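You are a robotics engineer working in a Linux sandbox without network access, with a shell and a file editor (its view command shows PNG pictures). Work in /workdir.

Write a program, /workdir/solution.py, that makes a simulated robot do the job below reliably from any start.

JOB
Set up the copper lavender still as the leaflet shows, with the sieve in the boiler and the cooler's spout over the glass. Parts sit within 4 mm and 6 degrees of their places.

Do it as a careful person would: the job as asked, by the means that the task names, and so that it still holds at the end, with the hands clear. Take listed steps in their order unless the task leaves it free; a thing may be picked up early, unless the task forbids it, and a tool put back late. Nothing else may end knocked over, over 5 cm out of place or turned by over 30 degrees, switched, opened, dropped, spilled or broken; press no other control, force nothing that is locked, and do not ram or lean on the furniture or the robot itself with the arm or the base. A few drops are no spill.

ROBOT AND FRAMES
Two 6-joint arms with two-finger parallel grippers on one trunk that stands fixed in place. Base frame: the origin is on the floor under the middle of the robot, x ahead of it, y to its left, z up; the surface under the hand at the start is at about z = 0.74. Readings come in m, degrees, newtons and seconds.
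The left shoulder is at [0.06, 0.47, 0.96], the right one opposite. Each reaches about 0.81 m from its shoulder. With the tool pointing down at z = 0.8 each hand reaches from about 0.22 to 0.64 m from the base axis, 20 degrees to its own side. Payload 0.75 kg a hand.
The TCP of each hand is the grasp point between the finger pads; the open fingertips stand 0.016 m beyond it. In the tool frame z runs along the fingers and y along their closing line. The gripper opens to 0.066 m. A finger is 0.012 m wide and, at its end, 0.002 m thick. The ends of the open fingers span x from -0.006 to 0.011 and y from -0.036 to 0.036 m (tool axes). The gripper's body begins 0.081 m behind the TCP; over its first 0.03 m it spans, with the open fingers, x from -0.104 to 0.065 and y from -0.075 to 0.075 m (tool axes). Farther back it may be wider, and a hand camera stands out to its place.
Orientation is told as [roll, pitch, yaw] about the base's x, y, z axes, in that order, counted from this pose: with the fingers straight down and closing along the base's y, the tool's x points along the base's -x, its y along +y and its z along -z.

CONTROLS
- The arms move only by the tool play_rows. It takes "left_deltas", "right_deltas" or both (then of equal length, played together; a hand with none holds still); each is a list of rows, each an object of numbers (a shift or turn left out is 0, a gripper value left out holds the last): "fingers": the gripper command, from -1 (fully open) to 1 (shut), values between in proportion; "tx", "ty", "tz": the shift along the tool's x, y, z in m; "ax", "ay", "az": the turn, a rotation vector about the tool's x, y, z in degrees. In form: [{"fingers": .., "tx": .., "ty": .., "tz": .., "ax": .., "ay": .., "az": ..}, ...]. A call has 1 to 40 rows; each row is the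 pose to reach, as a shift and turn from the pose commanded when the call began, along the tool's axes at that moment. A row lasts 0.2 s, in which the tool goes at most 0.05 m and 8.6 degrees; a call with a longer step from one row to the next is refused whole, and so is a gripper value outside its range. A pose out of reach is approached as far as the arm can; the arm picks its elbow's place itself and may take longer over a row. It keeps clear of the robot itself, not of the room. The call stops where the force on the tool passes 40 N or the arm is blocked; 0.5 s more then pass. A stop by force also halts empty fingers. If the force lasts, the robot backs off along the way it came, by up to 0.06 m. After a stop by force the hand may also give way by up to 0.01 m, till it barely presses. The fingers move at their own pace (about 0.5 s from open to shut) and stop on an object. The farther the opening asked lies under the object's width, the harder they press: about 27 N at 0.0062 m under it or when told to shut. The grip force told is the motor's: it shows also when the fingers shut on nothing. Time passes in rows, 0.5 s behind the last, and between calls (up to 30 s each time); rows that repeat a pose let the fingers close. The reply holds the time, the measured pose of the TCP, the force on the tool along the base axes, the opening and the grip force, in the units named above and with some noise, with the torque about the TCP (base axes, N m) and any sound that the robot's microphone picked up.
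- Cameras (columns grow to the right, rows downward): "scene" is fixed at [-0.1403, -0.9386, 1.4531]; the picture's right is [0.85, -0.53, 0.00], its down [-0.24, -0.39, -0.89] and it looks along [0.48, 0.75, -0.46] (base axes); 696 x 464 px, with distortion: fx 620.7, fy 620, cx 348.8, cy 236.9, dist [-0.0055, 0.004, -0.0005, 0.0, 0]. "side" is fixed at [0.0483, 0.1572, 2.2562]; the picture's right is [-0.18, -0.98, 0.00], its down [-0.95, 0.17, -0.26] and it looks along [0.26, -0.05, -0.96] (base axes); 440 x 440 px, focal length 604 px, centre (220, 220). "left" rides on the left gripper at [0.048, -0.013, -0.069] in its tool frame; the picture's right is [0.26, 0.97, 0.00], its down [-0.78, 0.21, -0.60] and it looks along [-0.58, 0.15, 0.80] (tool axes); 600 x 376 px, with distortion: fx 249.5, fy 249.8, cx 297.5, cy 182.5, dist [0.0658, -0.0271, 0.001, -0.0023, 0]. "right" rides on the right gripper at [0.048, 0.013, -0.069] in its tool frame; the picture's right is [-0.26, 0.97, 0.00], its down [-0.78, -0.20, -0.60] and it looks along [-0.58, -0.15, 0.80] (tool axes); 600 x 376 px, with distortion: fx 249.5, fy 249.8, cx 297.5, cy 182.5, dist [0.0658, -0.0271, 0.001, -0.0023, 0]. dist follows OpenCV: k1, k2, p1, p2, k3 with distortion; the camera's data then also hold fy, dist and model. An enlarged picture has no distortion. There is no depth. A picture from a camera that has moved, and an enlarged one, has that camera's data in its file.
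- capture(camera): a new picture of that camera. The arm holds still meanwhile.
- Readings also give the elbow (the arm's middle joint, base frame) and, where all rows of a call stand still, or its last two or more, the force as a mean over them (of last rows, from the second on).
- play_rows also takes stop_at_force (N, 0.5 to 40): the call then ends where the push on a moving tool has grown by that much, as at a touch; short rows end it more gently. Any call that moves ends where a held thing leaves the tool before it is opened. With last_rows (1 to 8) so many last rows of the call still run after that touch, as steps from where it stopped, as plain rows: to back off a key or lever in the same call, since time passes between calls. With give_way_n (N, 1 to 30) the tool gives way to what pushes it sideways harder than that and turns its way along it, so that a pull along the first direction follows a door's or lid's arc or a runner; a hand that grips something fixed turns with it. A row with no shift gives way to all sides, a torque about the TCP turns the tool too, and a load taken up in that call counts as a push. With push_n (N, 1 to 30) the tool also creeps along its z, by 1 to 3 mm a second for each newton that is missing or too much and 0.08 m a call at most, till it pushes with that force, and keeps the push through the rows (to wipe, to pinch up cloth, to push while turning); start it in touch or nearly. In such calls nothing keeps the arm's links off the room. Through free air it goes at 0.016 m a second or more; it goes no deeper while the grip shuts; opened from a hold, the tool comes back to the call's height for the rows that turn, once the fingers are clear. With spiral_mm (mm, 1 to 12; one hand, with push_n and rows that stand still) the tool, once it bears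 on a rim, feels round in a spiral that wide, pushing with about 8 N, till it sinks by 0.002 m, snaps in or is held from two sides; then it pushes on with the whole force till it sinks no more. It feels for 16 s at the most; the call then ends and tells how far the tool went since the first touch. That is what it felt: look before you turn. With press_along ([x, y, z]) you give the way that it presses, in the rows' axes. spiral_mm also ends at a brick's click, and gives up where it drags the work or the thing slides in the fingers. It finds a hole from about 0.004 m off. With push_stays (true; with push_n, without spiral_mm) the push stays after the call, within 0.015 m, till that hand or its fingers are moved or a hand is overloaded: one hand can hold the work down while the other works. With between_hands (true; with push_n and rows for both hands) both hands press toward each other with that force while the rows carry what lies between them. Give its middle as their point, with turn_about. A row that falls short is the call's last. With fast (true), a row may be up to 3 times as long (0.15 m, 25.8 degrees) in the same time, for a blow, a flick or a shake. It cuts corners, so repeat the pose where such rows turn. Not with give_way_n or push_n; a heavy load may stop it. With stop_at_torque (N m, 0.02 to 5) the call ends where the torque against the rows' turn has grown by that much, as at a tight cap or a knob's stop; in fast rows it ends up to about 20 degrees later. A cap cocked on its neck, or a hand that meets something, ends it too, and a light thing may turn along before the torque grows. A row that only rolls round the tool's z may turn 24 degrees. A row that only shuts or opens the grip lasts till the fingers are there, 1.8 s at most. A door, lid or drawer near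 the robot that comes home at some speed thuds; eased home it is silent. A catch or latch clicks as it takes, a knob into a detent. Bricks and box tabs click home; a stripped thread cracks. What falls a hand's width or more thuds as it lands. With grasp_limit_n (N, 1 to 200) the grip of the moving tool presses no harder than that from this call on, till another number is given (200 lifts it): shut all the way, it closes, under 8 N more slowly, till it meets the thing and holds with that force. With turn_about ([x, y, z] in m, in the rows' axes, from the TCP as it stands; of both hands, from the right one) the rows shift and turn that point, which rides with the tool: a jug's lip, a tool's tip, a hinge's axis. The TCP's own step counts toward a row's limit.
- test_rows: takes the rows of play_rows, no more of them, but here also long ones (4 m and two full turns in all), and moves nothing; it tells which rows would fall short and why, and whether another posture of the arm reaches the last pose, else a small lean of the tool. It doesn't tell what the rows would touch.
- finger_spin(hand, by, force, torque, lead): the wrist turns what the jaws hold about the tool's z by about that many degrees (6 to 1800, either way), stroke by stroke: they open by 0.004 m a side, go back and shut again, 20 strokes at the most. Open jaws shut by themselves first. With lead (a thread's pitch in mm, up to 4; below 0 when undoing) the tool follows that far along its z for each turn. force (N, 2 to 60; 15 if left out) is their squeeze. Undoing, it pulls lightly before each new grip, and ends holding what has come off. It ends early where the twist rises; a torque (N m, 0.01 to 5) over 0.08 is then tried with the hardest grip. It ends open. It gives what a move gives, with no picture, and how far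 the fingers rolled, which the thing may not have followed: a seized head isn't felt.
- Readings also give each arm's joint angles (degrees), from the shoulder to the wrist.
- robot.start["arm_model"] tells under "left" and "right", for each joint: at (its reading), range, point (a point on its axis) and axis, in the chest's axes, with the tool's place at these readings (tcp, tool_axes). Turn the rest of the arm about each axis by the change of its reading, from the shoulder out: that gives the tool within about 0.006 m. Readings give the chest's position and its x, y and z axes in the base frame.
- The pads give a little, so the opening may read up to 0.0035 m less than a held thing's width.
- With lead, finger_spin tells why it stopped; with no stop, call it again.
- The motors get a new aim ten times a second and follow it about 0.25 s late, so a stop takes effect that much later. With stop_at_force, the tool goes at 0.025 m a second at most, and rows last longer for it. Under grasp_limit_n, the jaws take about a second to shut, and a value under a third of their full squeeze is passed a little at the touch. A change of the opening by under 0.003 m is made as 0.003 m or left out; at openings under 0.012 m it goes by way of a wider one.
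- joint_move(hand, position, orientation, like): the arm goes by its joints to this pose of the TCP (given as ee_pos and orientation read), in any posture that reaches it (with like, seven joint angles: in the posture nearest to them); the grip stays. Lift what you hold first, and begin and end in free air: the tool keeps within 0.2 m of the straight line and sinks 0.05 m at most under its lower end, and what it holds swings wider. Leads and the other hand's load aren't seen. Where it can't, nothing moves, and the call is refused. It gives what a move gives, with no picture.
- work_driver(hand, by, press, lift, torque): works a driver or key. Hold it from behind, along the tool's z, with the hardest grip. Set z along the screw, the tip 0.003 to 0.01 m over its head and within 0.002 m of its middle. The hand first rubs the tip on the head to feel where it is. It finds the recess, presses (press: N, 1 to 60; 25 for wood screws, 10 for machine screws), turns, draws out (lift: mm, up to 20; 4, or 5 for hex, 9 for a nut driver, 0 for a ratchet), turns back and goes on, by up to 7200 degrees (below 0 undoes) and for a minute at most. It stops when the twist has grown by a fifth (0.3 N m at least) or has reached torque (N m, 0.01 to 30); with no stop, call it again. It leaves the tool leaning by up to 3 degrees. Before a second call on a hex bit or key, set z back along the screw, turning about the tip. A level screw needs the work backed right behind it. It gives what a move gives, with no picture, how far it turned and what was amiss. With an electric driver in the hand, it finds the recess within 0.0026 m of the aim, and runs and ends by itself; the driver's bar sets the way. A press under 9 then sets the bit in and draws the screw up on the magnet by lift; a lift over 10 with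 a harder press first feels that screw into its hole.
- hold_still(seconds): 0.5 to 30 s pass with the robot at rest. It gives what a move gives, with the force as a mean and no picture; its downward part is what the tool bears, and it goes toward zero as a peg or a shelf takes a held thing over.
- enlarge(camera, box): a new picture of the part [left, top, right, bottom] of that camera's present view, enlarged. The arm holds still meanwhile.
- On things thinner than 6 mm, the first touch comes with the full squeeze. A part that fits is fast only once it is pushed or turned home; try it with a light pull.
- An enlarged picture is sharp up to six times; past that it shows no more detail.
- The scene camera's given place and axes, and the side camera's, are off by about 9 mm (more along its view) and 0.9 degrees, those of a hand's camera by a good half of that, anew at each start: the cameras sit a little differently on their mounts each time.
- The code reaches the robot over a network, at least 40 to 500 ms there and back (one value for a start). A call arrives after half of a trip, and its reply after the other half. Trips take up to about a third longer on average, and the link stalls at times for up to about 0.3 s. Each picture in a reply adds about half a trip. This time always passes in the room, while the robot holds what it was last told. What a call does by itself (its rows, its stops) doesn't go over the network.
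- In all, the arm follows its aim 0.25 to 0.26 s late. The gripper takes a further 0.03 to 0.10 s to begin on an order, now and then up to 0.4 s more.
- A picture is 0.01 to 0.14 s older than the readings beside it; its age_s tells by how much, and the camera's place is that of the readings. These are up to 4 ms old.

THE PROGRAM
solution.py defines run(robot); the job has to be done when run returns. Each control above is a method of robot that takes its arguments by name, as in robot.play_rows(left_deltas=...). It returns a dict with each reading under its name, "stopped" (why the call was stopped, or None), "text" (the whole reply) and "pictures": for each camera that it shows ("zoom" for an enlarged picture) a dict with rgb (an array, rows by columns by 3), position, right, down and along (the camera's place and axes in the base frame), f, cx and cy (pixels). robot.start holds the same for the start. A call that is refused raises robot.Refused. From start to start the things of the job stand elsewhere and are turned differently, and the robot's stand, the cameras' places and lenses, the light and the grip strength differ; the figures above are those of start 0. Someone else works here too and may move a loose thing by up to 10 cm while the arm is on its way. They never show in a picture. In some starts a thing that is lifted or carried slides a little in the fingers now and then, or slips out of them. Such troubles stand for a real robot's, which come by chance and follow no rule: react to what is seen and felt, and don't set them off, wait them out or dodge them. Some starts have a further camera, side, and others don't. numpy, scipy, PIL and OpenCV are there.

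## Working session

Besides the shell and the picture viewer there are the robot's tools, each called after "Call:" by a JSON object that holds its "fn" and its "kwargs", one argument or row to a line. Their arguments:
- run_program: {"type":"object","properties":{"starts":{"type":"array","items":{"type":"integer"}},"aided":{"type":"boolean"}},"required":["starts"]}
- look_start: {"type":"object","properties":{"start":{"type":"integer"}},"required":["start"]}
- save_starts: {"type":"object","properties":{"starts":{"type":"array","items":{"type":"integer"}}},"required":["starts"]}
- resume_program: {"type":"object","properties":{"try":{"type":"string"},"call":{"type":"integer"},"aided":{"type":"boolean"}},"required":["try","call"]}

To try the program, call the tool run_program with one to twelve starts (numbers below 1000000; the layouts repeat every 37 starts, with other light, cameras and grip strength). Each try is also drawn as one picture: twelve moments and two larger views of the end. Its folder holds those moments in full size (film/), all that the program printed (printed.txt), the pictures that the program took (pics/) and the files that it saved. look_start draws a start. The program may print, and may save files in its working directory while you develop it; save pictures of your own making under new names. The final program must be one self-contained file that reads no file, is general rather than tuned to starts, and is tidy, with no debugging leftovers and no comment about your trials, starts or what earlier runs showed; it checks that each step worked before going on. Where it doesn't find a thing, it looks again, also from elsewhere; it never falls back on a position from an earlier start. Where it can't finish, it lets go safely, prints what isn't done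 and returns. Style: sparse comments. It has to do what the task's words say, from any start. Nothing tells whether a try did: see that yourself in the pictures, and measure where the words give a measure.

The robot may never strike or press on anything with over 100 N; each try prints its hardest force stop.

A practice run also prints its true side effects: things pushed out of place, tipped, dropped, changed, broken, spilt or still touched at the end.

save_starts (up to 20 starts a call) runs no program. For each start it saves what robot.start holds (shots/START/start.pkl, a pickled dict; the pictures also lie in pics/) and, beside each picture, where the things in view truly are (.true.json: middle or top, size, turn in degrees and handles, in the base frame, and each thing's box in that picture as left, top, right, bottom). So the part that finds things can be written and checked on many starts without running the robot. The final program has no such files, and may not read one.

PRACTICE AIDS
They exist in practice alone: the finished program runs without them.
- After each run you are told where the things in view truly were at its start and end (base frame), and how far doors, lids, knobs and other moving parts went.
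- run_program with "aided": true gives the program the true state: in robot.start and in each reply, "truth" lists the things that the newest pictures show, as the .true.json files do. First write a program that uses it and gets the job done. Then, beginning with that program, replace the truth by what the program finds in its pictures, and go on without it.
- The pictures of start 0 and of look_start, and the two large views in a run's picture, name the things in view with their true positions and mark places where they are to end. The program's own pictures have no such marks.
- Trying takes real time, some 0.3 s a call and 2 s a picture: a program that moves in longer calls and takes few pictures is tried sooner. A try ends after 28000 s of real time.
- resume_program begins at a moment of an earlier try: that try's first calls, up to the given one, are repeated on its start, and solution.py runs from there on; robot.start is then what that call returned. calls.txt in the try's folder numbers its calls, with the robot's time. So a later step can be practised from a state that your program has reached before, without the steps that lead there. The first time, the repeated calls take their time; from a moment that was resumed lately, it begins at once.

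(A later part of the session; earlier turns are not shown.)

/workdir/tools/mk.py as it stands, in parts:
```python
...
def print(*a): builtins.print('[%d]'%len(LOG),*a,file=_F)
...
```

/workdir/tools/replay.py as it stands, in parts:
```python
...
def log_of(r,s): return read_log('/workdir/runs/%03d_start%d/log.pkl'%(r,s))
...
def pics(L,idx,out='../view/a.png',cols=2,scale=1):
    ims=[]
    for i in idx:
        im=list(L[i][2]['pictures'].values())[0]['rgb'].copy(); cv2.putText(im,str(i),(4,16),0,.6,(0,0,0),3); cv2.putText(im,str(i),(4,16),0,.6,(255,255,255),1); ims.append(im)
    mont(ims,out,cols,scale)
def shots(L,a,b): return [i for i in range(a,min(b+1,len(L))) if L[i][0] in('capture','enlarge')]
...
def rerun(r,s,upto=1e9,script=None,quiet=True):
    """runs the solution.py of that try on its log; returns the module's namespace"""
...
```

Call:
{"fn": "run_program", "kwargs": {
  "starts": [3,11,2,0,1,4,6,9,10,13]
}}

```text
start 3: the program ran to its end; ended at 759 s after 460 calls; force stops 0; side effects: none; picture: runs/016_start3/film.png
truly, at the start (base frame, m): spirit burner middle [0.363, -0.041, 0.757], turned 42.0 degrees; boiler middle [0.655, 0.123, 0.784], turned -32.0 degrees; sieve middle [0.377, 0.072, 0.765], turned 111.0 degrees; column middle [0.534, 0.073, 0.775], turned 101.0 degrees; onion head middle [0.519, 0.304, 0.765], turned -141.0 degrees; cooler middle [0.614, -0.332, 0.788], turned -178.0 degrees; cooling coil middle [0.539, -0.321, 0.799], turned -80.0 degrees; swan neck middle [0.598, -0.41, 0.802], turned -180.0 degrees; thermometer middle [0.4, -0.228, 0.765], turned -136.0 degrees; collecting glass middle [0.399, -0.142, 0.776], turned 55.0 degrees; still stand middle [0.56, -0.12, 0.795], turned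 -90.0 degrees; lavender still board middle [0.55, -0.12, 0.772], turned -90.0 degrees
truly, at the end (base frame, m): spirit burner middle [0.577, -0.054, 0.785], turned 21.0 degrees; boiler middle [0.578, -0.055, 0.846], turned -35.0 degrees; sieve middle [0.579, -0.054, 0.881], turned 72.0 degrees; column middle [0.578, -0.055, 0.893], turned 132.0 degrees; onion head middle [0.578, -0.055, 0.938], turned 3.0 degrees; cooler middle [0.566, -0.189, 0.868], turned -90.0 degrees; cooling coil middle [0.579, -0.188, 0.883], turned -87.0 degrees; swan neck middle [0.579, -0.121, 0.966], turned -90.0 degrees; thermometer middle [0.579, -0.083, 1.013], turned -89.0 degrees; collecting glass middle [0.52, -0.19, 0.792], turned 45.0 degrees
truly, parts that move: brown carton back top flap turns from 90 (shut) to 0 (open) degrees: 0 at the start, 0 to 0 on the way, 0 at the end; brown carton left top flap turns from 90 (shut) to 0 (open) degrees: 0 at the start, 0 to 0 on the way, 0 at the end

start 11: the program ran to its end; ended at 1111 s after 549 calls; force stops 0; side effects: none; picture: runs/016_start11/film.png
truly, at the start (base frame, m): spirit burner middle [0.396, 0.171, 0.769], turned 127.0 degrees; boiler middle [0.667, 0.234, 0.784], turned 6.0 degrees; sieve middle [0.368, 0.024, 0.763], turned -124.0 degrees; column middle [0.541, 0.226, 0.775], turned -26.0 degrees; onion head middle [0.439, 0.341, 0.776], turned 178.0 degrees; cooler middle [0.64, -0.226, 0.788], turned 66.0 degrees; cooling coil middle [0.521, -0.21, 0.799], turned -94.0 degrees; swan neck middle [0.598, -0.31, 0.802], turned -180.0 degrees; thermometer middle [0.342, -0.108, 0.753], turned 131.0 degrees; collecting glass middle [0.362, -0.257, 0.764], turned 117.0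 degrees; still stand middle [0.56, -0.02, 0.795], turned -90.0 degrees; lavender still board middle [0.55, -0.02, 0.772], turned -90.0 degrees
truly, at the end (base frame, m): spirit burner middle [0.579, 0.045, 0.786], turned 85.0 degrees; boiler middle [0.578, 0.045, 0.846], turned -13.0 degrees; sieve middle [0.579, 0.044, 0.881], turned -69.0 degrees; column middle [0.579, 0.045, 0.893], turned -14.0 degrees; onion head middle [0.579, 0.044, 0.938], turned 83.0 degrees; cooler middle [0.566, -0.091, 0.868], turned -88.0 degrees; cooling coil middle [0.58, -0.091, 0.883], turned -96.0 degrees; swan neck middle [0.58, -0.024, 0.966], turned -90.0 degrees; thermometer middle [0.58, 0.013, 1.013], turned 159.0 degrees; collecting glass middle [0.52, -0.089, 0.792], turned 110.0 degrees
truly, parts that move: brown carton left top flap turns from 90 (shut) to 0 (open) degrees: 0 at the start, 0 to 0 on the way, 0 at the end; brown carton front top flap turns from 90 (shut) to 0 (open) degrees: 0 at the start, 0 to 0 on the way, 0 at the end; brown carton back top flap turns from 90 (shut) to 0 (open) degrees: 0 at the start, 0 to 0 on the way, 0 at the end

start 2: the program ran to its end; ended at 1032 s after 557 calls; force stops 0; side effects: none; picture: runs/016_start2/film.png
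truly, at the start (base frame, m): spirit burner middle [0.395, -0.065, 0.769], turned 28.0 degrees; boiler middle [0.624, 0.34, 0.779], turned -23.0 degrees; sieve middle [0.407, 0.037, 0.769], turned 93.0 degrees; column middle [0.405, 0.378, 0.768], turned 1.0 degrees; onion head middle [0.522, 0.403, 0.764], turned -71.0 degrees; cooler middle [0.647, -0.21, 0.788], turned -90.0 degrees; cooling coil middle [0.545, -0.21, 0.799], turned -90.0 degrees; swan neck middle [0.598, -0.31, 0.802], turned -180.0 degrees; thermometer middle [0.337, -0.159, 0.753], turned 83.0 degrees; collecting glass middle [0.462, -0.255, 0.776], turned 102.0 degrees; still stand middle [0.56, -0.02, 0.795], turned -90.0 degrees; lavender still board middle [0.55, -0.02, 0.772], turned -90.0 degrees
truly, at the end (base frame, m): spirit burner middle [0.578, 0.045, 0.785], turned 41.0 degrees; boiler middle [0.579, 0.044, 0.846], turned -73.0 degrees; sieve middle [0.58, 0.043, 0.881], turned 106.0 degrees; column middle [0.579, 0.044, 0.893], turned -41.0 degrees; onion head middle [0.58, 0.044, 0.938], turned -12.0 degrees; cooler middle [0.565, -0.091, 0.868], turned -90.0 degrees; cooling coil middle [0.579, -0.091, 0.883], turned -98.0 degrees; swan neck middle [0.58, -0.023, 0.966], turned -90.0 degrees; thermometer middle [0.58, 0.014, 1.013], turned 95.0 degrees; collecting glass middle [0.52, -0.089, 0.792], turned 113.0 degrees
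truly, parts that move: brown carton front top flap turns from 90 (shut) to 0 (open) degrees: 0 at the start, 0 to 0 on the way, 0 at the end; brown carton left top flap turns from 90 (shut) to 0 (open) degrees: 0 at the start, 0 to 0 on the way, 0 at the end; brown carton back top flap turns from 90 (shut) to 0 (open) degrees: 0 at the start, 0 to 0 on the way, 0 at the end

start 0: the program ran to its end; ended at 669 s after 452 calls; force stops 0; side effects: none; picture: runs/016_start0/film.png
truly, at the start (base frame, m): spirit burner middle [0.444, 0.043, 0.769], turned -78.0 degrees; boiler middle [0.645, 0.255, 0.784], turned -90.0 degrees; sieve middle [0.363, 0.164, 0.757], turned -142.0 degrees; column middle [0.64, 0.16, 0.775], turned 109.0 degrees; onion head middle [0.532, 0.291, 0.782], turned 179.0 degrees; cooler middle [0.647, -0.21, 0.788], turned -90.0 degrees; cooling coil middle [0.562, -0.248, 0.799], turned 35.0 degrees; swan neck middle [0.598, -0.31, 0.802], turned -180.0 degrees; thermometer middle [0.443, -0.141, 0.765], turned -46.0 degrees; collecting glass middle [0.47, -0.296, 0.776], turned -168.0 degrees; still stand middle [0.56, -0.02, 0.795], turned -90.0 degrees; lavender still board middle [0.55, -0.02, 0.772], turned -90.0 degrees
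truly, at the end (base frame, m): spirit burner middle [0.579, 0.044, 0.785], turned -65.0 degrees; boiler middle [0.579, 0.044, 0.846], turned -111.0 degrees; sieve middle [0.58, 0.043, 0.881], turned -64.0 degrees; column middle [0.58, 0.044, 0.893], turned 93.0 degrees; onion head middle [0.581, 0.044, 0.938], turned -162.0 degrees; cooler middle [0.566, -0.091, 0.868], turned -89.0 degrees; cooling coil middle [0.58, -0.09, 0.883], turned 38.0 degrees; swan neck middle [0.581, -0.022, 0.966], turned -90.0 degrees; thermometer middle [0.582, 0.015, 1.013], turned 19.0 degrees; collecting glass middle [0.52, -0.089, 0.792], turned -160.0 degrees
truly, parts that move: brown carton back top flap turns from 90 (shut) to 0 (open) degrees: 0 at the start, 0 to 0 on the way, 0 at the end; brown carton front top flap turns from 90 (shut) to 0 (open) degrees: 0 at the start, 0 to 0 on the way, 0 at the end; brown carton left top flap turns from 90 (shut) to 0 (open) degrees: 0 at the start, 0 to 0 on the way, 0 at the end

start 1: the program ran to its end; ended at 1148 s after 480 calls; force stops 0; side effects: none; picture: runs/016_start1/film.png
truly, at the start (base frame, m): spirit burner middle [0.379, 0.056, 0.765], turned 66.0 degrees; boiler middle [0.645, 0.205, 0.784], turned -90.0 degrees; sieve middle [0.401, -0.033, 0.769], turned 10.0 degrees; column middle [0.574, 0.115, 0.775], turned -84.0 degrees; onion head middle [0.528, 0.246, 0.782], turned -58.0 degrees; cooler middle [0.568, -0.269, 0.788], turned -36.0 degrees; cooling coil middle [0.683, -0.159, 0.799], turned 146.0 degrees; swan neck middle [0.598, -0.36, 0.802], turned -180.0 degrees; thermometer middle [0.386, -0.343, 0.753], turned -115.0 degrees; collecting glass middle [0.34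, -0.248, 0.764], turned 97.0 degrees; still stand middle [0.56, -0.07, 0.795], turned -90.0 degrees; lavender still board middle [0.55, -0.07, 0.772], turned -90.0 degrees
truly, at the end (base frame, m): spirit burner middle [0.578, -0.006, 0.785], turned -16.0 degrees; boiler middle [0.578, -0.004, 0.846], turned -90.0 degrees; sieve middle [0.579, -0.003, 0.881], turned -28.0 degrees; column middle [0.578, -0.004, 0.893], turned -106.0 degrees; onion head middle [0.578, -0.004, 0.938], turned -28.0 degrees; cooler middle [0.565, -0.139, 0.868], turned -89.0 degrees; cooling coil middle [0.712, 0.024, 0.774], turned -117.0 degrees; swan neck middle [0.598, -0.36, 0.802], turned -180.0 degrees; thermometer middle [0.386, -0.343, 0.753], turned -115.0 degrees; collecting glass middle [0.52, -0.139, 0.792], turned 94.0 degrees
truly, parts that move: brown carton back top flap turns from 90 (shut) to 0 (open) degrees: 0 at the start, 0 to 0 on the way, 0 at the end; brown carton front top flap turns from 90 (shut) to 0 (open) degrees: 0 at the start, 0 to 0 on the way, 0 at the end; brown carton left top flap turns from 90 (shut) to 0 (open) degrees: 0 at the start, 0 to 0 on the way, 0 at the end

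start 4: the program ran to its end; ended at 880 s after 525 calls; force stops 0; side effects: none; picture: runs/016_start4/film.png
truly, at the start (base frame, m): spirit burner middle [0.516, 0.182, 0.769], turned 22.0 degrees; boiler middle [0.652, 0.335, 0.78], turned 156.0 degrees; sieve middle [0.452, 0.3, 0.769], turned 88.0 degrees; column middle [0.671, 0.168, 0.775], turned 155.0 degrees; onion head middle [0.53, 0.255, 0.782], turned -90.0 degrees; cooler middle [0.631, -0.22, 0.788], turned 124.0 degrees; cooling coil middle [0.525, -0.234, 0.799], turned 40.0 degrees; swan neck middle [0.597, -0.31, 0.802], turned 180.0 degrees; thermometer middle [0.451, -0.101, 0.765], turned 131.0 degrees; collecting glass middle [0.347, -0.252, 0.758], turned 92.0 degrees
truly, at the end (base frame, m): spirit burner middle [0.578, 0.045, 0.785], turned -5.0 degrees; boiler middle [0.578, 0.045, 0.846], turned 107.0 degrees; sieve middle [0.579, 0.044, 0.881], turned 119.0 degrees; column middle [0.579, 0.044, 0.893], turned 145.0 degrees; onion head middle [0.578, 0.044, 0.938], turned -70.0 degrees; cooler middle [0.566, -0.09, 0.868], turned -90.0 degrees; cooling coil middle [0.579, -0.089, 0.883], turned 23.0 degrees; swan neck middle [0.578, -0.023, 0.966], turned -89.0 degrees; thermometer middle [0.578, 0.015, 1.013], turned 172.0 degrees; collecting glass middle [0.52, -0.09, 0.792], turned -22.0 degrees
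truly, parts that move: brown carton left top flap turns from 90 (shut) to 0 (open) degrees: 0 at the start, 0 to 0 on the way, 0 at the end; brown carton back top flap turns from 90 (shut) to 0 (open) degrees: 0 at the start, 0 to 0 on the way, 0 at the end

start 6: the program ran to its end; ended at 667 s after 454 calls; force stops 0; side effects: none; picture: runs/016_start6/film.png
truly, at the start (base frame, m): spirit burner middle [0.351, 0.021, 0.757], turned 106.0 degrees; boiler middle [0.647, 0.305, 0.784], turned -138.0 degrees; sieve middle [0.347, 0.096, 0.757], turned 69.0 degrees; column middle [0.393, 0.329, 0.769], turned -20.0 degrees; onion head middle [0.534, 0.266, 0.782], turned -105.0 degrees; cooler middle [0.646, -0.226, 0.788], turned -96.0 degrees; cooling coil middle [0.523, -0.207, 0.799], turned -78.0 degrees; swan neck middle [0.597, -0.31, 0.802], turned 180.0 degrees; thermometer middle [0.339, -0.082, 0.753], turned 138.0 degrees; collecting glass middle [0.359, -0.333, 0.764], turned -156.0 degrees; still stand middle [0.56, -0.02, 0.795], turned -90.0 degrees; lavender still board middle [0.55, -0.02, 0.772], turned -90.0 degrees
truly, at the end (base frame, m): spirit burner middle [0.579, 0.044, 0.785], turned 123.0 degrees; boiler middle [0.578, 0.045, 0.846], turned -164.0 degrees; sieve middle [0.579, 0.045, 0.881], turned 124.0 degrees; column middle [0.578, 0.045, 0.893], turned 49.0 degrees; onion head middle [0.579, 0.045, 0.938], turned -83.0 degrees; cooler middle [0.565, -0.09, 0.868], turned -90.0 degrees; cooling coil middle [0.578, -0.088, 0.883], turned -94.0 degrees; swan neck middle [0.579, -0.022, 0.966], turned -90.0 degrees; thermometer middle [0.58, 0.016, 1.013], turned -177.0 degrees; collecting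 glass middle [0.519, -0.089, 0.792], turned -90.0 degrees
truly, parts that move: brown carton back top flap turns from 90 (shut) to 0 (open) degrees: 0 at the start, 0 to 0 on the way, 0 at the end; brown carton front top flap turns from 90 (shut) to 0 (open) degrees: 0 at the start, 0 to 0 on the way, 0 at the end; brown carton left top flap turns from 90 (shut) to 0 (open) degrees: 0 at the start, 0 to 0 on the way, 0 at the end

start 9: the program ran to its end; ended at 1078 s after 581 calls; force stops 0; side effects: none; picture: runs/016_start9/film.png
truly, at the start (base frame, m): spirit burner middle [0.415, 0.01, 0.769], turned 80.0 degrees; boiler middle [0.658, 0.355, 0.784], turned 1.0 degrees; sieve middle [0.423, 0.199, 0.769], turned 133.0 degrees; column middle [0.624, 0.264, 0.775], turned -88.0 degrees; onion head middle [0.531, 0.409, 0.782], turned 59.0 degrees; cooler middle [0.631, -0.11, 0.788], turned 20.0 degrees; cooling coil middle [0.425, -0.25, 0.799], turned 60.0 degrees; swan neck middle [0.597, -0.21, 0.802], turned 180.0 degrees; thermometer middle [0.448, -0.148, 0.765], turned -166.0 degrees; collecting glass middle [0.336, 0.076, 0.757], turned 91.0 degrees; still stand middle [0.56, 0.08, 0.795], turned -90.0 degrees; lavender still board middle [0.55, 0.08, 0.772], turned -90.0 degrees
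truly, at the end (base frame, m): spirit burner middle [0.579, 0.145, 0.785], turned 98.0 degrees; boiler middle [0.578, 0.146, 0.846], turned -27.0 degrees; sieve middle [0.579, 0.145, 0.881], turned 122.0 degrees; column middle [0.579, 0.145, 0.893], turned -103.0 degrees; onion head middle [0.578, 0.146, 0.938], turned 16.0 degrees; cooler middle [0.566, 0.009, 0.868], turned -86.0 degrees; cooling coil middle [0.58, 0.011, 0.883], turned 21.0 degrees; swan neck middle [0.579, 0.078, 0.966], turned -90.0 degrees; thermometer middle [0.579, 0.116, 1.013], turned -162.0 degrees; collecting glass middle [0.522, 0.009, 0.792], turned -141.0 degrees
truly, parts that move: brown carton front top flap turns from 90 (shut) to 0 (open) degrees: 0 at the start, 0 to 0 on the way, 0 at the end; brown carton left top flap turns from 90 (shut) to 0 (open) degrees: 0 at the start, 0 to 0 on the way, 0 at the end; brown carton back top flap turns from 90 (shut) to 0 (open) degrees: 0 at the start, 0 to 0 on the way, 0 at the end

start 10: the program ran to its end; ended at 788 s after 453 calls; force stops 0; side effects: none; picture: runs/016_start10/film.png
truly, at the start (base frame, m): spirit burner middle [0.441, 0.046, 0.769], turned 78.0 degrees; boiler middle [0.656, 0.318, 0.784], turned -77.0 degrees; sieve middle [0.445, 0.236, 0.769], turned -147.0 degrees; column middle [0.539, 0.163, 0.775], turned -68.0 degrees; onion head middle [0.54, 0.295, 0.782], turned -116.0 degrees; cooler middle [0.647, -0.21, 0.788], turned -90.0 degrees; cooling coil middle [0.565, -0.239, 0.799], turned 145.0 degrees; swan neck middle [0.597, -0.31, 0.802], turned 180.0 degrees; thermometer middle [0.483, -0.308, 0.765], turned 36.0 degrees; collecting glass middle [0.345,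 0.058, 0.764], turned -170.0 degrees; still stand middle [0.56, -0.02, 0.795], turned -90.0 degrees
truly, at the end (base frame, m): spirit burner middle [0.579, 0.045, 0.785], turned 84.0 degrees; boiler middle [0.578, 0.044, 0.846], turned -111.0 degrees; sieve middle [0.579, 0.044, 0.881], turned 159.0 degrees; column middle [0.579, 0.044, 0.893], turned -94.0 degrees; onion head middle [0.579, 0.044, 0.938], turned -97.0 degrees; cooler middle [0.566, -0.09, 0.868], turned -88.0 degrees; cooling coil middle [0.579, -0.089, 0.883], turned 153.0 degrees; swan neck middle [0.579, -0.022, 0.966], turned -90.0 degrees; thermometer middle [0.58, 0.015, 1.013], turned 93.0 degrees; collecting glass middle [0.52, -0.09, 0.792], turned 159.0 degrees
truly, parts that move: brown carton back top flap turns from 90 (shut) to 0 (open) degrees: 0 at the start, 0 to 0 on the way, 0 at the end; brown carton front top flap turns from 90 (shut) to 0 (open) degrees: 0 at the start, 0 to 0 on the way, 0 at the end; brown carton left top flap turns from 90 (shut) to 0 (open) degrees: 0 at the start, 0 to 0 on the way, 0 at the end

start 13: the program ran to its end; ended at 1651 s after 923 calls; force stops 0; side effects: none; picture: runs/016_start13/film.png
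truly, at the start (base frame, m): spirit burner middle [0.373, -0.002, 0.763], turned 58.0 degrees; boiler middle [0.655, 0.26, 0.784], turned -173.0 degrees; sieve middle [0.368, 0.275, 0.763], turned 115.0 degrees; column middle [0.548, 0.203, 0.775], turned 64.0 degrees; onion head middle [0.526, 0.315, 0.782], turned 23.0 degrees; cooler middle [0.633, -0.241, 0.788], turned 34.0 degrees; cooling coil middle [0.545, -0.21, 0.799], turned -90.0 degrees; swan neck middle [0.597, -0.31, 0.802], turned 180.0 degrees; thermometer middle [0.47, -0.274, 0.765], turned -123.0 degrees; collecting glass middle [0.447, -0.043, 0.776], turned -33.0 degrees; still stand middle [0.56, -0.02, 0.795], turned -90.0 degrees; lavender still board middle [0.55, -0.02, 0.772], turned -90.0 degrees
truly, at the end (base frame, m): spirit burner middle [0.578, 0.045, 0.785], turned 121.0 degrees; boiler middle [0.577, 0.045, 0.846], turned 167.0 degrees; sieve middle [0.578, 0.046, 0.881], turned 176.0 degrees; column middle [0.578, 0.045, 0.893], turned 66.0 degrees; onion head middle [0.578, 0.046, 0.938], turned 44.0 degrees; cooler middle [0.566, -0.091, 0.868], turned -84.0 degrees; cooling coil middle [0.579, -0.089, 0.883], turned -105.0 degrees; swan neck middle [0.598, -0.311, 0.802], turned -180.0 degrees; thermometer middle [0.43, 0.219, 0.765], turned -70.0 degrees; collecting glass middle [0.521, -0.089, 0.792], turned -41.0 degrees
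truly, parts that move: brown carton front top flap turns from 90 (shut) to 0 (open) degrees: 0 at the start, 0 to 0 on the way, 0 at the end; brown carton left top flap turns from 90 (shut) to 0 (open) degrees: 0 at the start, 0 to 0 on the way, 0 at the end; brown carton back top flap turns from 90 (shut) to 0 (open) degrees: 0 at the start, 0 to 0 on the way, 0 at the end
```

```bash
cd /workdir; F='observe\|mount\|stand \[\|support\|let go\| down [a-z]\|witness'; grep -v "$F" runs/016_start1/dbg.txt | tail -42 | cut -c1-170; echo; grep -v "$F" runs/016_start13/dbg.txt | awk '/===== cooler/{p=1} p' | head -90| cut -c1-170
```

```text
[396] no grip brings the cooling coil to its place
[402] found cooling coil 0.44 [0.717 0.036 0.775] tilt 72 [-0.9  0.4  0.3] 
[402] ===== cooling coil  685.7
[402] no grip brings the cooling coil to its place
[408] found cooling coil 0.43 [0.718 0.036 0.774] tilt 72 [-0.9  0.4  0.3] 
[408] ===== cooling coil  724.2
[408] no grip brings the cooling coil to its place
[415] found cooling coil 0.41 [0.717 0.036 0.775] tilt 72 [-0.9  0.4  0.3] 
[415] ===== cooling coil  764.1
[415] no grip brings the cooling coil to its place
[421] found cooling coil 0.45 [0.718 0.036 0.774] tilt 72 [-0.9  0.4  0.3] 
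[421] ===== cooling coil  796.3
[421] no grip brings the cooling coil to its place
[428] found cooling coil 0.40 [0.719 0.036 0.773] tilt 72 [-0.9  0.4  0.3] 
[428] ===== cooling coil  833.4
[428] no grip brings the cooling coil to its place
[434] found cooling coil 0.44 [0.718 0.036 0.774] tilt 72 [-0.9  0.4  0.3] 
[434] ===== cooling coil  866.2
[434] no grip brings the cooling coil to its place
[441] found cooling coil 0.42 [0.717 0.037 0.775] tilt 72 [-0.9  0.4  0.3] 
[441] ===== cooling coil  903.5
[441] no grip brings the cooling coil to its place
[447] found cooling coil 0.45 [0.718 0.036 0.774] tilt 72 [-0.9  0.4  0.3] 
[447] ===== cooling coil  937.7
[447] no grip brings the cooling coil to its place
[454] found cooling coil 0.42 [0.717 0.037 0.775] tilt 72 [-0.9  0.4  0.3] 
[454] ===== cooling coil  975.4
[454] no grip brings the cooling coil to its place
[460] found cooling coil 0.45 [0.718 0.036 0.774] tilt 72 [-0.9  0.4  0.3] 
[460] ===== cooling coil  1009.6
[460] no grip brings the cooling coil to its place
[467] found cooling coil 0.38 [0.717 0.037 0.774] tilt 70 [-0.8  0.4  0.3] 
[467] ===== cooling coil  1047.7
[467] no grip brings the cooling coil to its place
[473] found cooling coil 0.45 [0.718 0.036 0.774] tilt 72 [-0.9  0.4  0.3] 
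[473] ===== cooling coil  1080.8
[473] no grip brings the cooling coil to its place
[480] found cooling coil 0.40 [0.718 0.036 0.774] tilt 72 [-0.9  0.4  0.3] 
[480] ===== cooling coil  1119.1
[480] no grip brings the cooling coil to its place
[481] Not done: cooling coil, swan neck, thermometer
[481] t 1358.7384796142578 378.507192015 1147.7 294.1

[307] ===== cooler  464.9
[307] plan cooler  right set down [ 0.33 -0.1   0.74] tilt 0 cost 7.4 width 52 tilts 30o 30o drop 0.0 [  66. -118.] [ 69. -34.]
[318] closed cooler 0.0512 31.7 [-0.8  0.2 -0.5 -0.1  0.3  0.2]
[336] found cooler 0.42 [ 0.326 -0.111  0.776] tilt 0 [ 0. -0.  1.] 
[336] ===== cooler  519.1
[336] plan cooler  right seat cost 0.4 width 52 tilts 60u 60u drop 0.0 [  86. -135.] [ 68. -98.]
[349] closed cooler 0.052 31.6 [-0.1 -0.4  0.2  0.   0.  -0. ]
[371] misfit cooler [-0.4  0.2 -0.4  1.5 -0.8 -0.9] True
[377] found cooling coil 0.45 [ 0.537 -0.212  0.799] tilt 0 [ 0. -0.  1.] 
[377] ===== cooling coil  574.6
[377] plan cooling coil  right seat cost 0.8 width 22 tilts 50o 50o drop 0.0 [77. 69.] [ 63. 101.]
[389] closed cooling coil 0.0213 31.4 [ 0.1 -0.5  0.2  0.1 -0.1 -0.1]
[415] misfit cooling coil [ 1.  -0.1 -0.  -0.5 -0.1  0. ] True
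[421] found swan neck 0.70 [ 0.586 -0.313  0.802] tilt 0 [-0. -0.  1.] 
[421] ===== swan neck  636.5
[421] plan swan neck  right seat cost 4.1 width 12 tilts 45u 46u drop 0.0 [66. 46.] [ 52. -49.]
[432] closed swan neck 0.0109 32.7 [ 1.   1.1  0.7  0.   0.1 -0.2]
[462] misfit swan neck [-0.4 -0.2 -0.2  0.1 -0.   0. ] True
[469] found thermometer 0.50 [ 0.46  -0.273  0.765] tilt 0 [0. 0. 1.] 
[469] ===== thermometer  709.0
[469] plan thermometer  right seat cost 3.1 width 30 tilts 55u 55u drop 0.0 [ 118. -147.] [ 49. -15.]
[480] closed thermometer 0.0283 30.2 [ 0.2 -0.4 -0.1  0.1 -0.  -0.3]
[501] misfit thermometer [-0.5 -0.3  0.2 -0.2  0.1  0. ] True
[511] misfit spirit burner [ 0.3  0.6 -0.2 -0.2  0.3 -0. ] True
[511] misfit collecting glass [0.9 0.7 1.2 0.1 0.2 0. ] True
[511] misfit boiler [-0.9  0.4 -0.4 -0.   1.  -0. ] True
[511] misfit sieve [ 0.3  0.7  0.8 -0.  -0.   0. ] True
[511] misfit column [ 0.8  0.3  1.1 -0.7 -0.8 -0. ] True
[511] misfit onion head [-0.2  0.5 -0.4 -0.1  1.   0. ] True
[511] misfit cooler [ 0.9 -1.2  0.2 -0.1  0.4  6.7] False
[511] misfit cooling coil [ 1.5 -0.1 -0.  -0.7 -0.6  0. ] True
[511] misfit swan neck [-1.2 -0.2 -0.  -0.3  0.7  0.1] True
[511] misfit thermometer [-0.9 -0.3  0.7 -0.5  0.5  0. ] True
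[518] found cooler 0.62 [ 0.562 -0.093  0.868] tilt 0 [-0.  0.  1.] 
[518] misfit cooler [ 0.8 -0.4  0.3 -0.2 -0.   4.9] False
[525] found thermometer 0.58 [0.576 0.013 1.013] tilt 1 [-0. -0.  1.] 
[525] ===== thermometer aside 812.8
[525] plan thermometer  left set down [0.44 0.22 0.75] tilt 0 cost 9.5 width 30 tilts 55u 55u drop 0.0 [ 53. -48.] [  89. -141.]
[538] closed thermometer 0.0283 30.2 [-0.4  0.1  1.9 -0.2 -0.1 -0.1]
[556] found cooler 0.63 [ 0.562 -0.093  0.868] tilt 0 [-0. -0.  1.] 
[556] misfit cooler [ 0.8 -0.6  0.1  0.1 -0.1  5.3] False
[562] found swan neck 0.60 [ 0.576 -0.025  0.967] tilt 0 [ 0. -0.  1.] 
[562] ===== swan neck aside 880.1
[562] plan swan neck  right set down [ 0.52 -0.31  0.75] tilt 0 cost 14.2 width 12 tilts 45u 46u drop 0.0 [ 53. -50.] [65. 46.]
[573] closed swan neck 0.0109 21.2 [-0.2 -0.5 -1.6 -0.2  0.1  0.1]
[596] found cooler 0.61 [ 0.562 -0.093  0.868] tilt 0 [0. 0. 1.] 
[596] misfit cooler [ 0.7 -0.4  0.3 -0.2  0.   4.9] False
[715] not found: cooling coil
[819] not found: cooling coil
[923] not found: cooling coil
[924] Not done: cooler, cooling coil, swan neck, thermometer
[924] t 1688.3255820274353 206.967783995 1650.7 322.62
```

```bash
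cd /workdir; F='observe\|mount\|stand \[\|support\|witness'; grep -v "$F" runs/016_start1/dbg.txt | head -100 | grep -n -i "coil\|arm\|=====" | cut -c1-190 | head -50; echo; awk -F'[][]' '$2>=326 && $2<=420' runs/016_start13/dbg.txt | sed -E 's/^(\[[0-9]+\] [a-z]+) observe.*\| (cooler [^|]*).*/\1 obs \2/' | grep -v observe | cut -c1-120
```

```text
9:[48] found cooling coil 0.48 [ 0.702 -0.149  0.799] tilt 0 [0. 0. 1.] 
11:[54] ===== spirit burner  83.5
18:[95] ===== collecting glass  154.8
25:[134] ===== boiler  216.2
32:[172] ===== sieve  271.5
39:[213] ===== column  341.4
46:[248] ===== onion head  386.8
54:[292] ===== cooler  456.4
60:[332] found cooling coil 0.46 [ 0.702 -0.149  0.799] tilt 0 [ 0. -0.  1.] 
61:[332] ===== cooling coil  517.2
62:[332] plan cooling coil  right seat cost 1.4 width 22 tilts 65u 65u drop 0.0 [  62. -110.] [  66. -109.]
63:[344] closed cooling coil 0.0215 32.0 [-0.5  0.6  1.  -0.2  0.1  0. ]
64:[348] the right arm stopped: stopped in row 8 (right hand): the held thing left the tool; the commanded pose is now the measured one
65:[389] found cooling coil 0.35 [0.717 0.036 0.774] tilt 71 [-0.8  0.4  0.3] 
66:[396] found cooling coil 0.41 [0.718 0.035 0.773] tilt 72 [-0.9  0.4  0.3] 
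67:[396] ===== cooling coil  647.4
68:[396] no grip brings the cooling coil to its place
69:[402] found cooling coil 0.44 [0.717 0.036 0.775] tilt 72 [-0.9  0.4  0.3] 
70:[402] ===== cooling coil  685.7
71:[402] no grip brings the cooling coil to its place
72:[408] found cooling coil 0.43 [0.718 0.036 0.774] tilt 72 [-0.9  0.4  0.3] 
73:[408] ===== cooling coil  724.2
74:[408] no grip brings the cooling coil to its place
75:[415] found cooling coil 0.41 [0.717 0.036 0.775] tilt 72 [-0.9  0.4  0.3] 
76:[415] ===== cooling coil  764.1
77:[415] no grip brings the cooling coil to its place
78:[421] found cooling coil 0.45 [0.718 0.036 0.774] tilt 72 [-0.9  0.4  0.3] 
79:[421] ===== cooling coil  796.3
80:[421] no grip brings the cooling coil to its place
81:[428] found cooling coil 0.40 [0.719 0.036 0.773] tilt 72 [-0.9  0.4  0.3] 
82:[428] ===== cooling coil  833.4
83:[428] no grip brings the cooling coil to its place
84:[434] found cooling coil 0.44 [0.718 0.036 0.774] tilt 72 [-0.9  0.4  0.3] 
85:[434] ===== cooling coil  866.2
86:[434] no grip brings the cooling coil to its place
87:[441] found cooling coil 0.42 [0.717 0.037 0.775] tilt 72 [-0.9  0.4  0.3] 
88:[441] ===== cooling coil  903.5
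89:[441] no grip brings the cooling coil to its place
90:[447] found cooling coil 0.45 [0.718 0.036 0.774] tilt 72 [-0.9  0.4  0.3] 
91:[447] ===== cooling coil  937.7
92:[447] no grip brings the cooling coil to its place
93:[454] found cooling coil 0.42 [0.717 0.037 0.775] tilt 72 [-0.9  0.4  0.3] 
94:[454] ===== cooling coil  975.4
95:[454] no grip brings the cooling coil to its place
96:[460] found cooling coil 0.45 [0.718 0.036 0.774] tilt 72 [-0.9  0.4  0.3] 
97:[460] ===== cooling coil  1009.6
98:[460] no grip brings the cooling coil to its place
99:[467] found cooling coil 0.38 [0.717 0.037 0.774] tilt 70 [-0.8  0.4  0.3] 
100:[467] ===== cooling coil  1047.7

[327] let go cooler [ 0.8  0.1  0.4 -0.  -0.2  0.1]
[336] found cooler 0.42 [ 0.326 -0.111  0.776] tilt 0 [ 0. -0.  1.] 
[336] ===== cooler  519.1
[336] plan cooler  right seat cost 0.4 width 52 tilts 60u 60u drop 0.0 [  86. -135.] [ 68. -98.]
[340] right obs cooler 0.67/474 [-0.8 -1.6 -0.1  0.   0.1  0.6]
[343] right obs cooler 0.69/329 [ 0.3 -0.2 -0.   0.  -0.   0. ]
[345] right obs cooler 0.57/165 [ 0.2  0.   0.  -0.   0.  -0.1]
[349] closed cooler 0.052 31.6 [-0.1 -0.4  0.2  0.   0.  -0. ]
[352] right obs cooler 0.57/339 [-0.  -0.1  0.3  0.2  0.5  0.2]
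[355] right obs cooler 0.53/338 [ 0.2 -0.   0.   0.6  0.4  0.5]
[359] right obs cooler 0.51/341 [-0.   0.1 -0.2  0.7 -0.3  0.1]
[366] right obs cooler 0.50/335 [ 0.  -0.2  0.3 -0.7  0.7 -0. ]
[366] down cooler 0.0 [-0.5 -0.4  0.2 -0.4  0.6  0.3]
[366] let go cooler [-0.5 -0.4  0.2 -0.4  0.6  0.3]
[371] right obs cooler 0.47/498 [-0.4  0.2 -0.4  1.5 -0.8 -0.9]
[371] misfit cooler [-0.4  0.2 -0.4  1.5 -0.8 -0.9] True
[374] right obs cooler 0.58/93
[377] right obs cooler 0.62/189
[377] found cooling coil 0.45 [ 0.537 -0.212  0.799] tilt 0 [ 0. -0.  1.] 
[377] ===== cooling coil  574.6
[377] plan cooling coil  right seat cost 0.8 width 22 tilts 50o 50o drop 0.0 [77. 69.] [ 63. 101.]
[389] closed cooling coil 0.0213 31.4 [ 0.1 -0.5  0.2  0.1 -0.1 -0.1]
[395] right obs cooler 0.54/173 
[398] right obs cooler 0.52/168 
[403] right obs cooler 0.53/180 
[403] down cooling coil 0.05600000000000001 [ 0.2  0.1  0.9  0.2  0.2 -0.1]
[406] right obs cooler 0.49/178 
[406] down cooling coil 0.031000000000000007 [-1.4  1.5 -0.8  1.1  1.2 -0.3]
[409] right obs cooler 0.62/237 
[409] down cooling coil 0.0 [-0.9  1.9  0.1  0.2  0.2 -0.3]
[409] let go cooling coil [-0.9  1.9  0.1  0.2  0.2 -0.3]
[415] right obs cooler 0.67/528 
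[415] misfit cooling coil [ 1.  -0.1 -0.  -0.5 -0.1  0. ] True
```

```bash
cd /workdir/tools; export OMP_NUM_THREADS=1 OPENBLAS_NUM_THREADS=1; python replay.py 16 13 349 416 w | tail -32 | cut -c1-90
```

```text
355 right 5 t 548.6 w 0.052 F 31.7 [1.3, 1.7, -1.6]  []
356 right 5 t 550.2 w 0.052 F 32.1 [0.9, 1.1, -1.8]  []
359 right 5 t 552.5 w 0.052 F 31.4 [-0.7, -0.6, -1.5]  []
360 right 5 t 554.1 w 0.052 F 31.6 [2.7, 2.1, -1.7]  []
361 right 5 t 555.7 w 0.052 F 31.4 [-0.8, -0.3, -1.9]  []
362 right 5 t 557.3 w 0.052 F 31.9 [0.2, 0.3, -1.6]  []
363 right 6 t 559.1 w 0.052 F 32.0 [-3.3, -1.0, -1.3]  []
366 right 4 t 561.5 w 0.066 F 0.1 [-0.6, -0.5, -0.3]  []
367 right 7 t 563.5 w 0.066 F 0.0 [1.1, -0.1, -0.3]  []
368 right 8 t 565.8 w 0.066 F 0.0 [0.7, -0.4, -0.3]  []
371 right 16 t 570.2 w 0.066 F 0.1 [4.4, 0.9, 0.3]  []
374 right 16 t 574.6 w 0.066 F 0.1 [0.9, 1.2, -0.4]  []
377 right 2 t 577.6 w 0.0499 F 0.0 [0.9, 0.9, 1.0]  []
378 right 40 t 586.2 w 0.0499 F 0.0 [-4.1, -1.2, 0.3]  []
379 right 3 t 587.4 w 0.0499 F 0.1 [-1.5, 1.0, -0.2]  []
382 right 7 t 589.9 w 0.0499 F 0.0 [2.4, 0.9, -0.9]  []
385 right 6 t 592.3 w 0.0499 F 0.1 [2.5, 0.1, -0.9]  []
387 right 4 t 594.0 w 0.026 F 0.1 [2.0, 0.2, -0.2]  []
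388 right 5 t 595.6 w 0.0213 F 31.4 [2.1, -0.2, 0.1]  []
389 right 7 t 597.6 w 0.0213 F 31.5 [-0.4, 0.2, -0.9]  []
392 right 17 t 602.3 w 0.0213 F 32.2 [1.6, 0.3, -1.0]  []
395 right 6 t 605.0 w 0.0213 F 32.0 [-1.5, 0.6, -2.4]  []
398 right 5 t 607.5 w 0.0213 F 32.0 [2.2, 1.3, -2.0]  []
399 right 5 t 609.0 w 0.0213 F 31.5 [1.8, 0.7, -1.1]  []
400 right 7 t 611.1 w 0.0213 F 31.8 [2.1, 1.0, -0.8]  []
403 right 9 t 614.4 w 0.0213 F 32.0 [2.2, 0.7, -1.5]  []
406 right 10 t 617.9 w 0.0213 F 31.6 [0.8, 1.1, 0.7]  []
409 right 6 t 620.6 w 0.0452 F 0.1 [-1.7, -0.9, -1.4]  []
410 right 6 t 622.4 w 0.0452 F 0.0 [-0.1, -0.7, 0.0]  []
411 right 3 t 624.1 w 0.0512 F 0.1 [3.1, 1.5, 0.3]  []
412 right 8 t 626.3 w 0.0512 F 0.0 [0.2, 0.1, 0.4]  []
415 right 15 t 630.6 w 0.0512 F 0.0 [-0.1, 0.0, -0.5]  []
```

View /workdir/view/a.png

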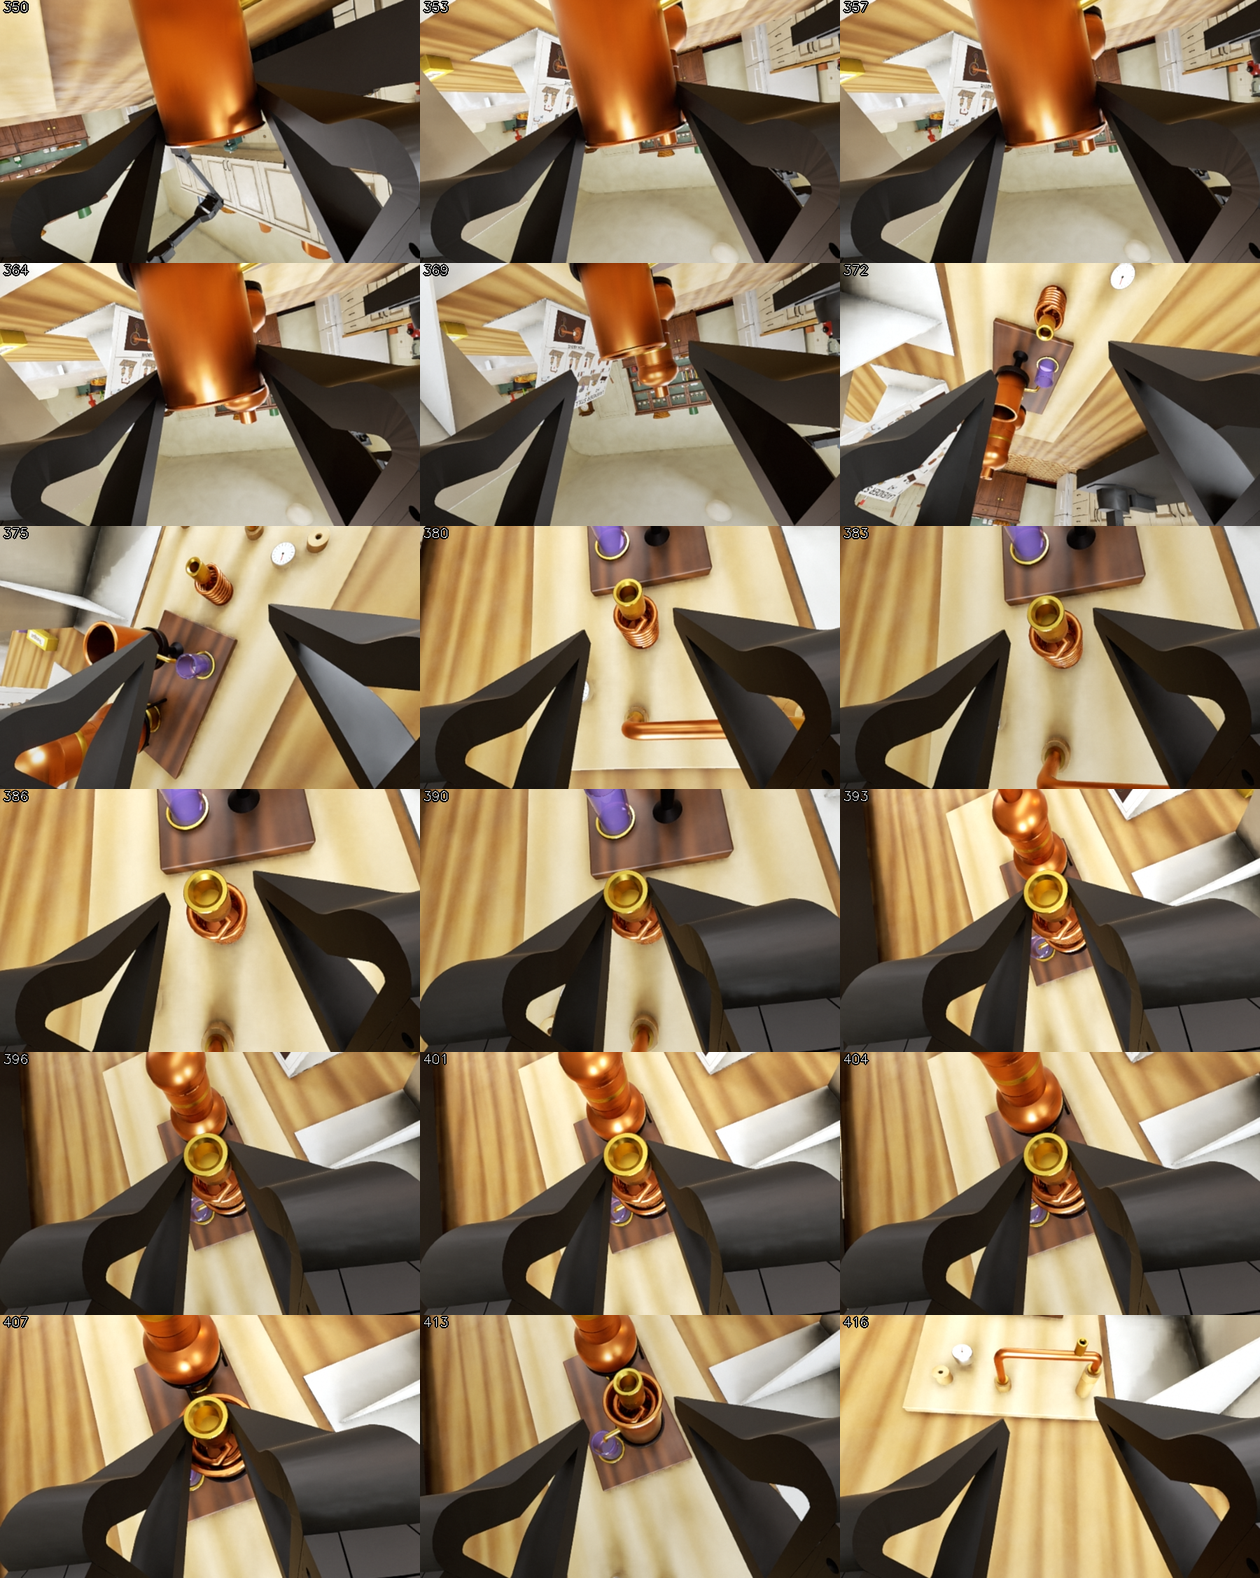

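```bash
cd /workdir/tools; export OMP_NUM_THREADS=1 OPENBLAS_NUM_THREADS=1; cat > n3.py <<'E'
from replay import *
ns=rerun(16,1,396); cell=ns['cell']
pickle.dump(dict(board=cell.board.T,stand=cell.stand.T,parts={n:(p.T,p.seated) for n,p in cell.parts.items()},x=[a.x for a in cell.arms]),open('../view/s1.pkl','wb'))
L=log_of(16,1); pics(L,shots(L,344,347)+shots(L,389,396),cols=3,scale=.8); print(L[347][2]['text'])
E
python n3.py
```

```text
end
t: 540.4
left_ee_pos: [0.3587, 0.5161, 1.1233]
left_orientation: [0.2, -11.2, -2.5]
left_contact_force: [-0.4, 0.1, 0.4]
left_torque: [-0.02, 0.0, -0.03]
left_gripper_width: 0.05
left_grasp_force: 0.1
left_joint angles: [-10.2, -17.0, 0.0, 96.5, 2.2, 89.6, -12.5]
left_elbow: [0.0302, 0.4639, 1.264]
right_ee_pos: [0.6699, -0.1591, 0.9735]
right_orientation: [-10.0, -63.0, 70.9]
right_contact_force: [0.3, 0.2, -1.4]
right_torque: [0.06, -0.05, -0.08]
right_gripper_width: 0.0115
right_grasp_force: 0.1
right_joint angles: [16.8, 44.1, 0.0, 59.7, 65.4, 42.0, -86.0]
right_elbow: [0.301, -0.397, 1.1341]
right joints allow a turn about the tool's z of: [260.0, -90.0]
chest position: [0.0, -0.0002, 0.9602]
chest axes: [[1.0, 0.0, 0.0], [0.0, 1.0, 0.0], [0.0, 0.0, 1.0]]
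heard: thud
stopped in row 8 (right hand): the held thing left the tool; the commanded pose is now the measured one
```

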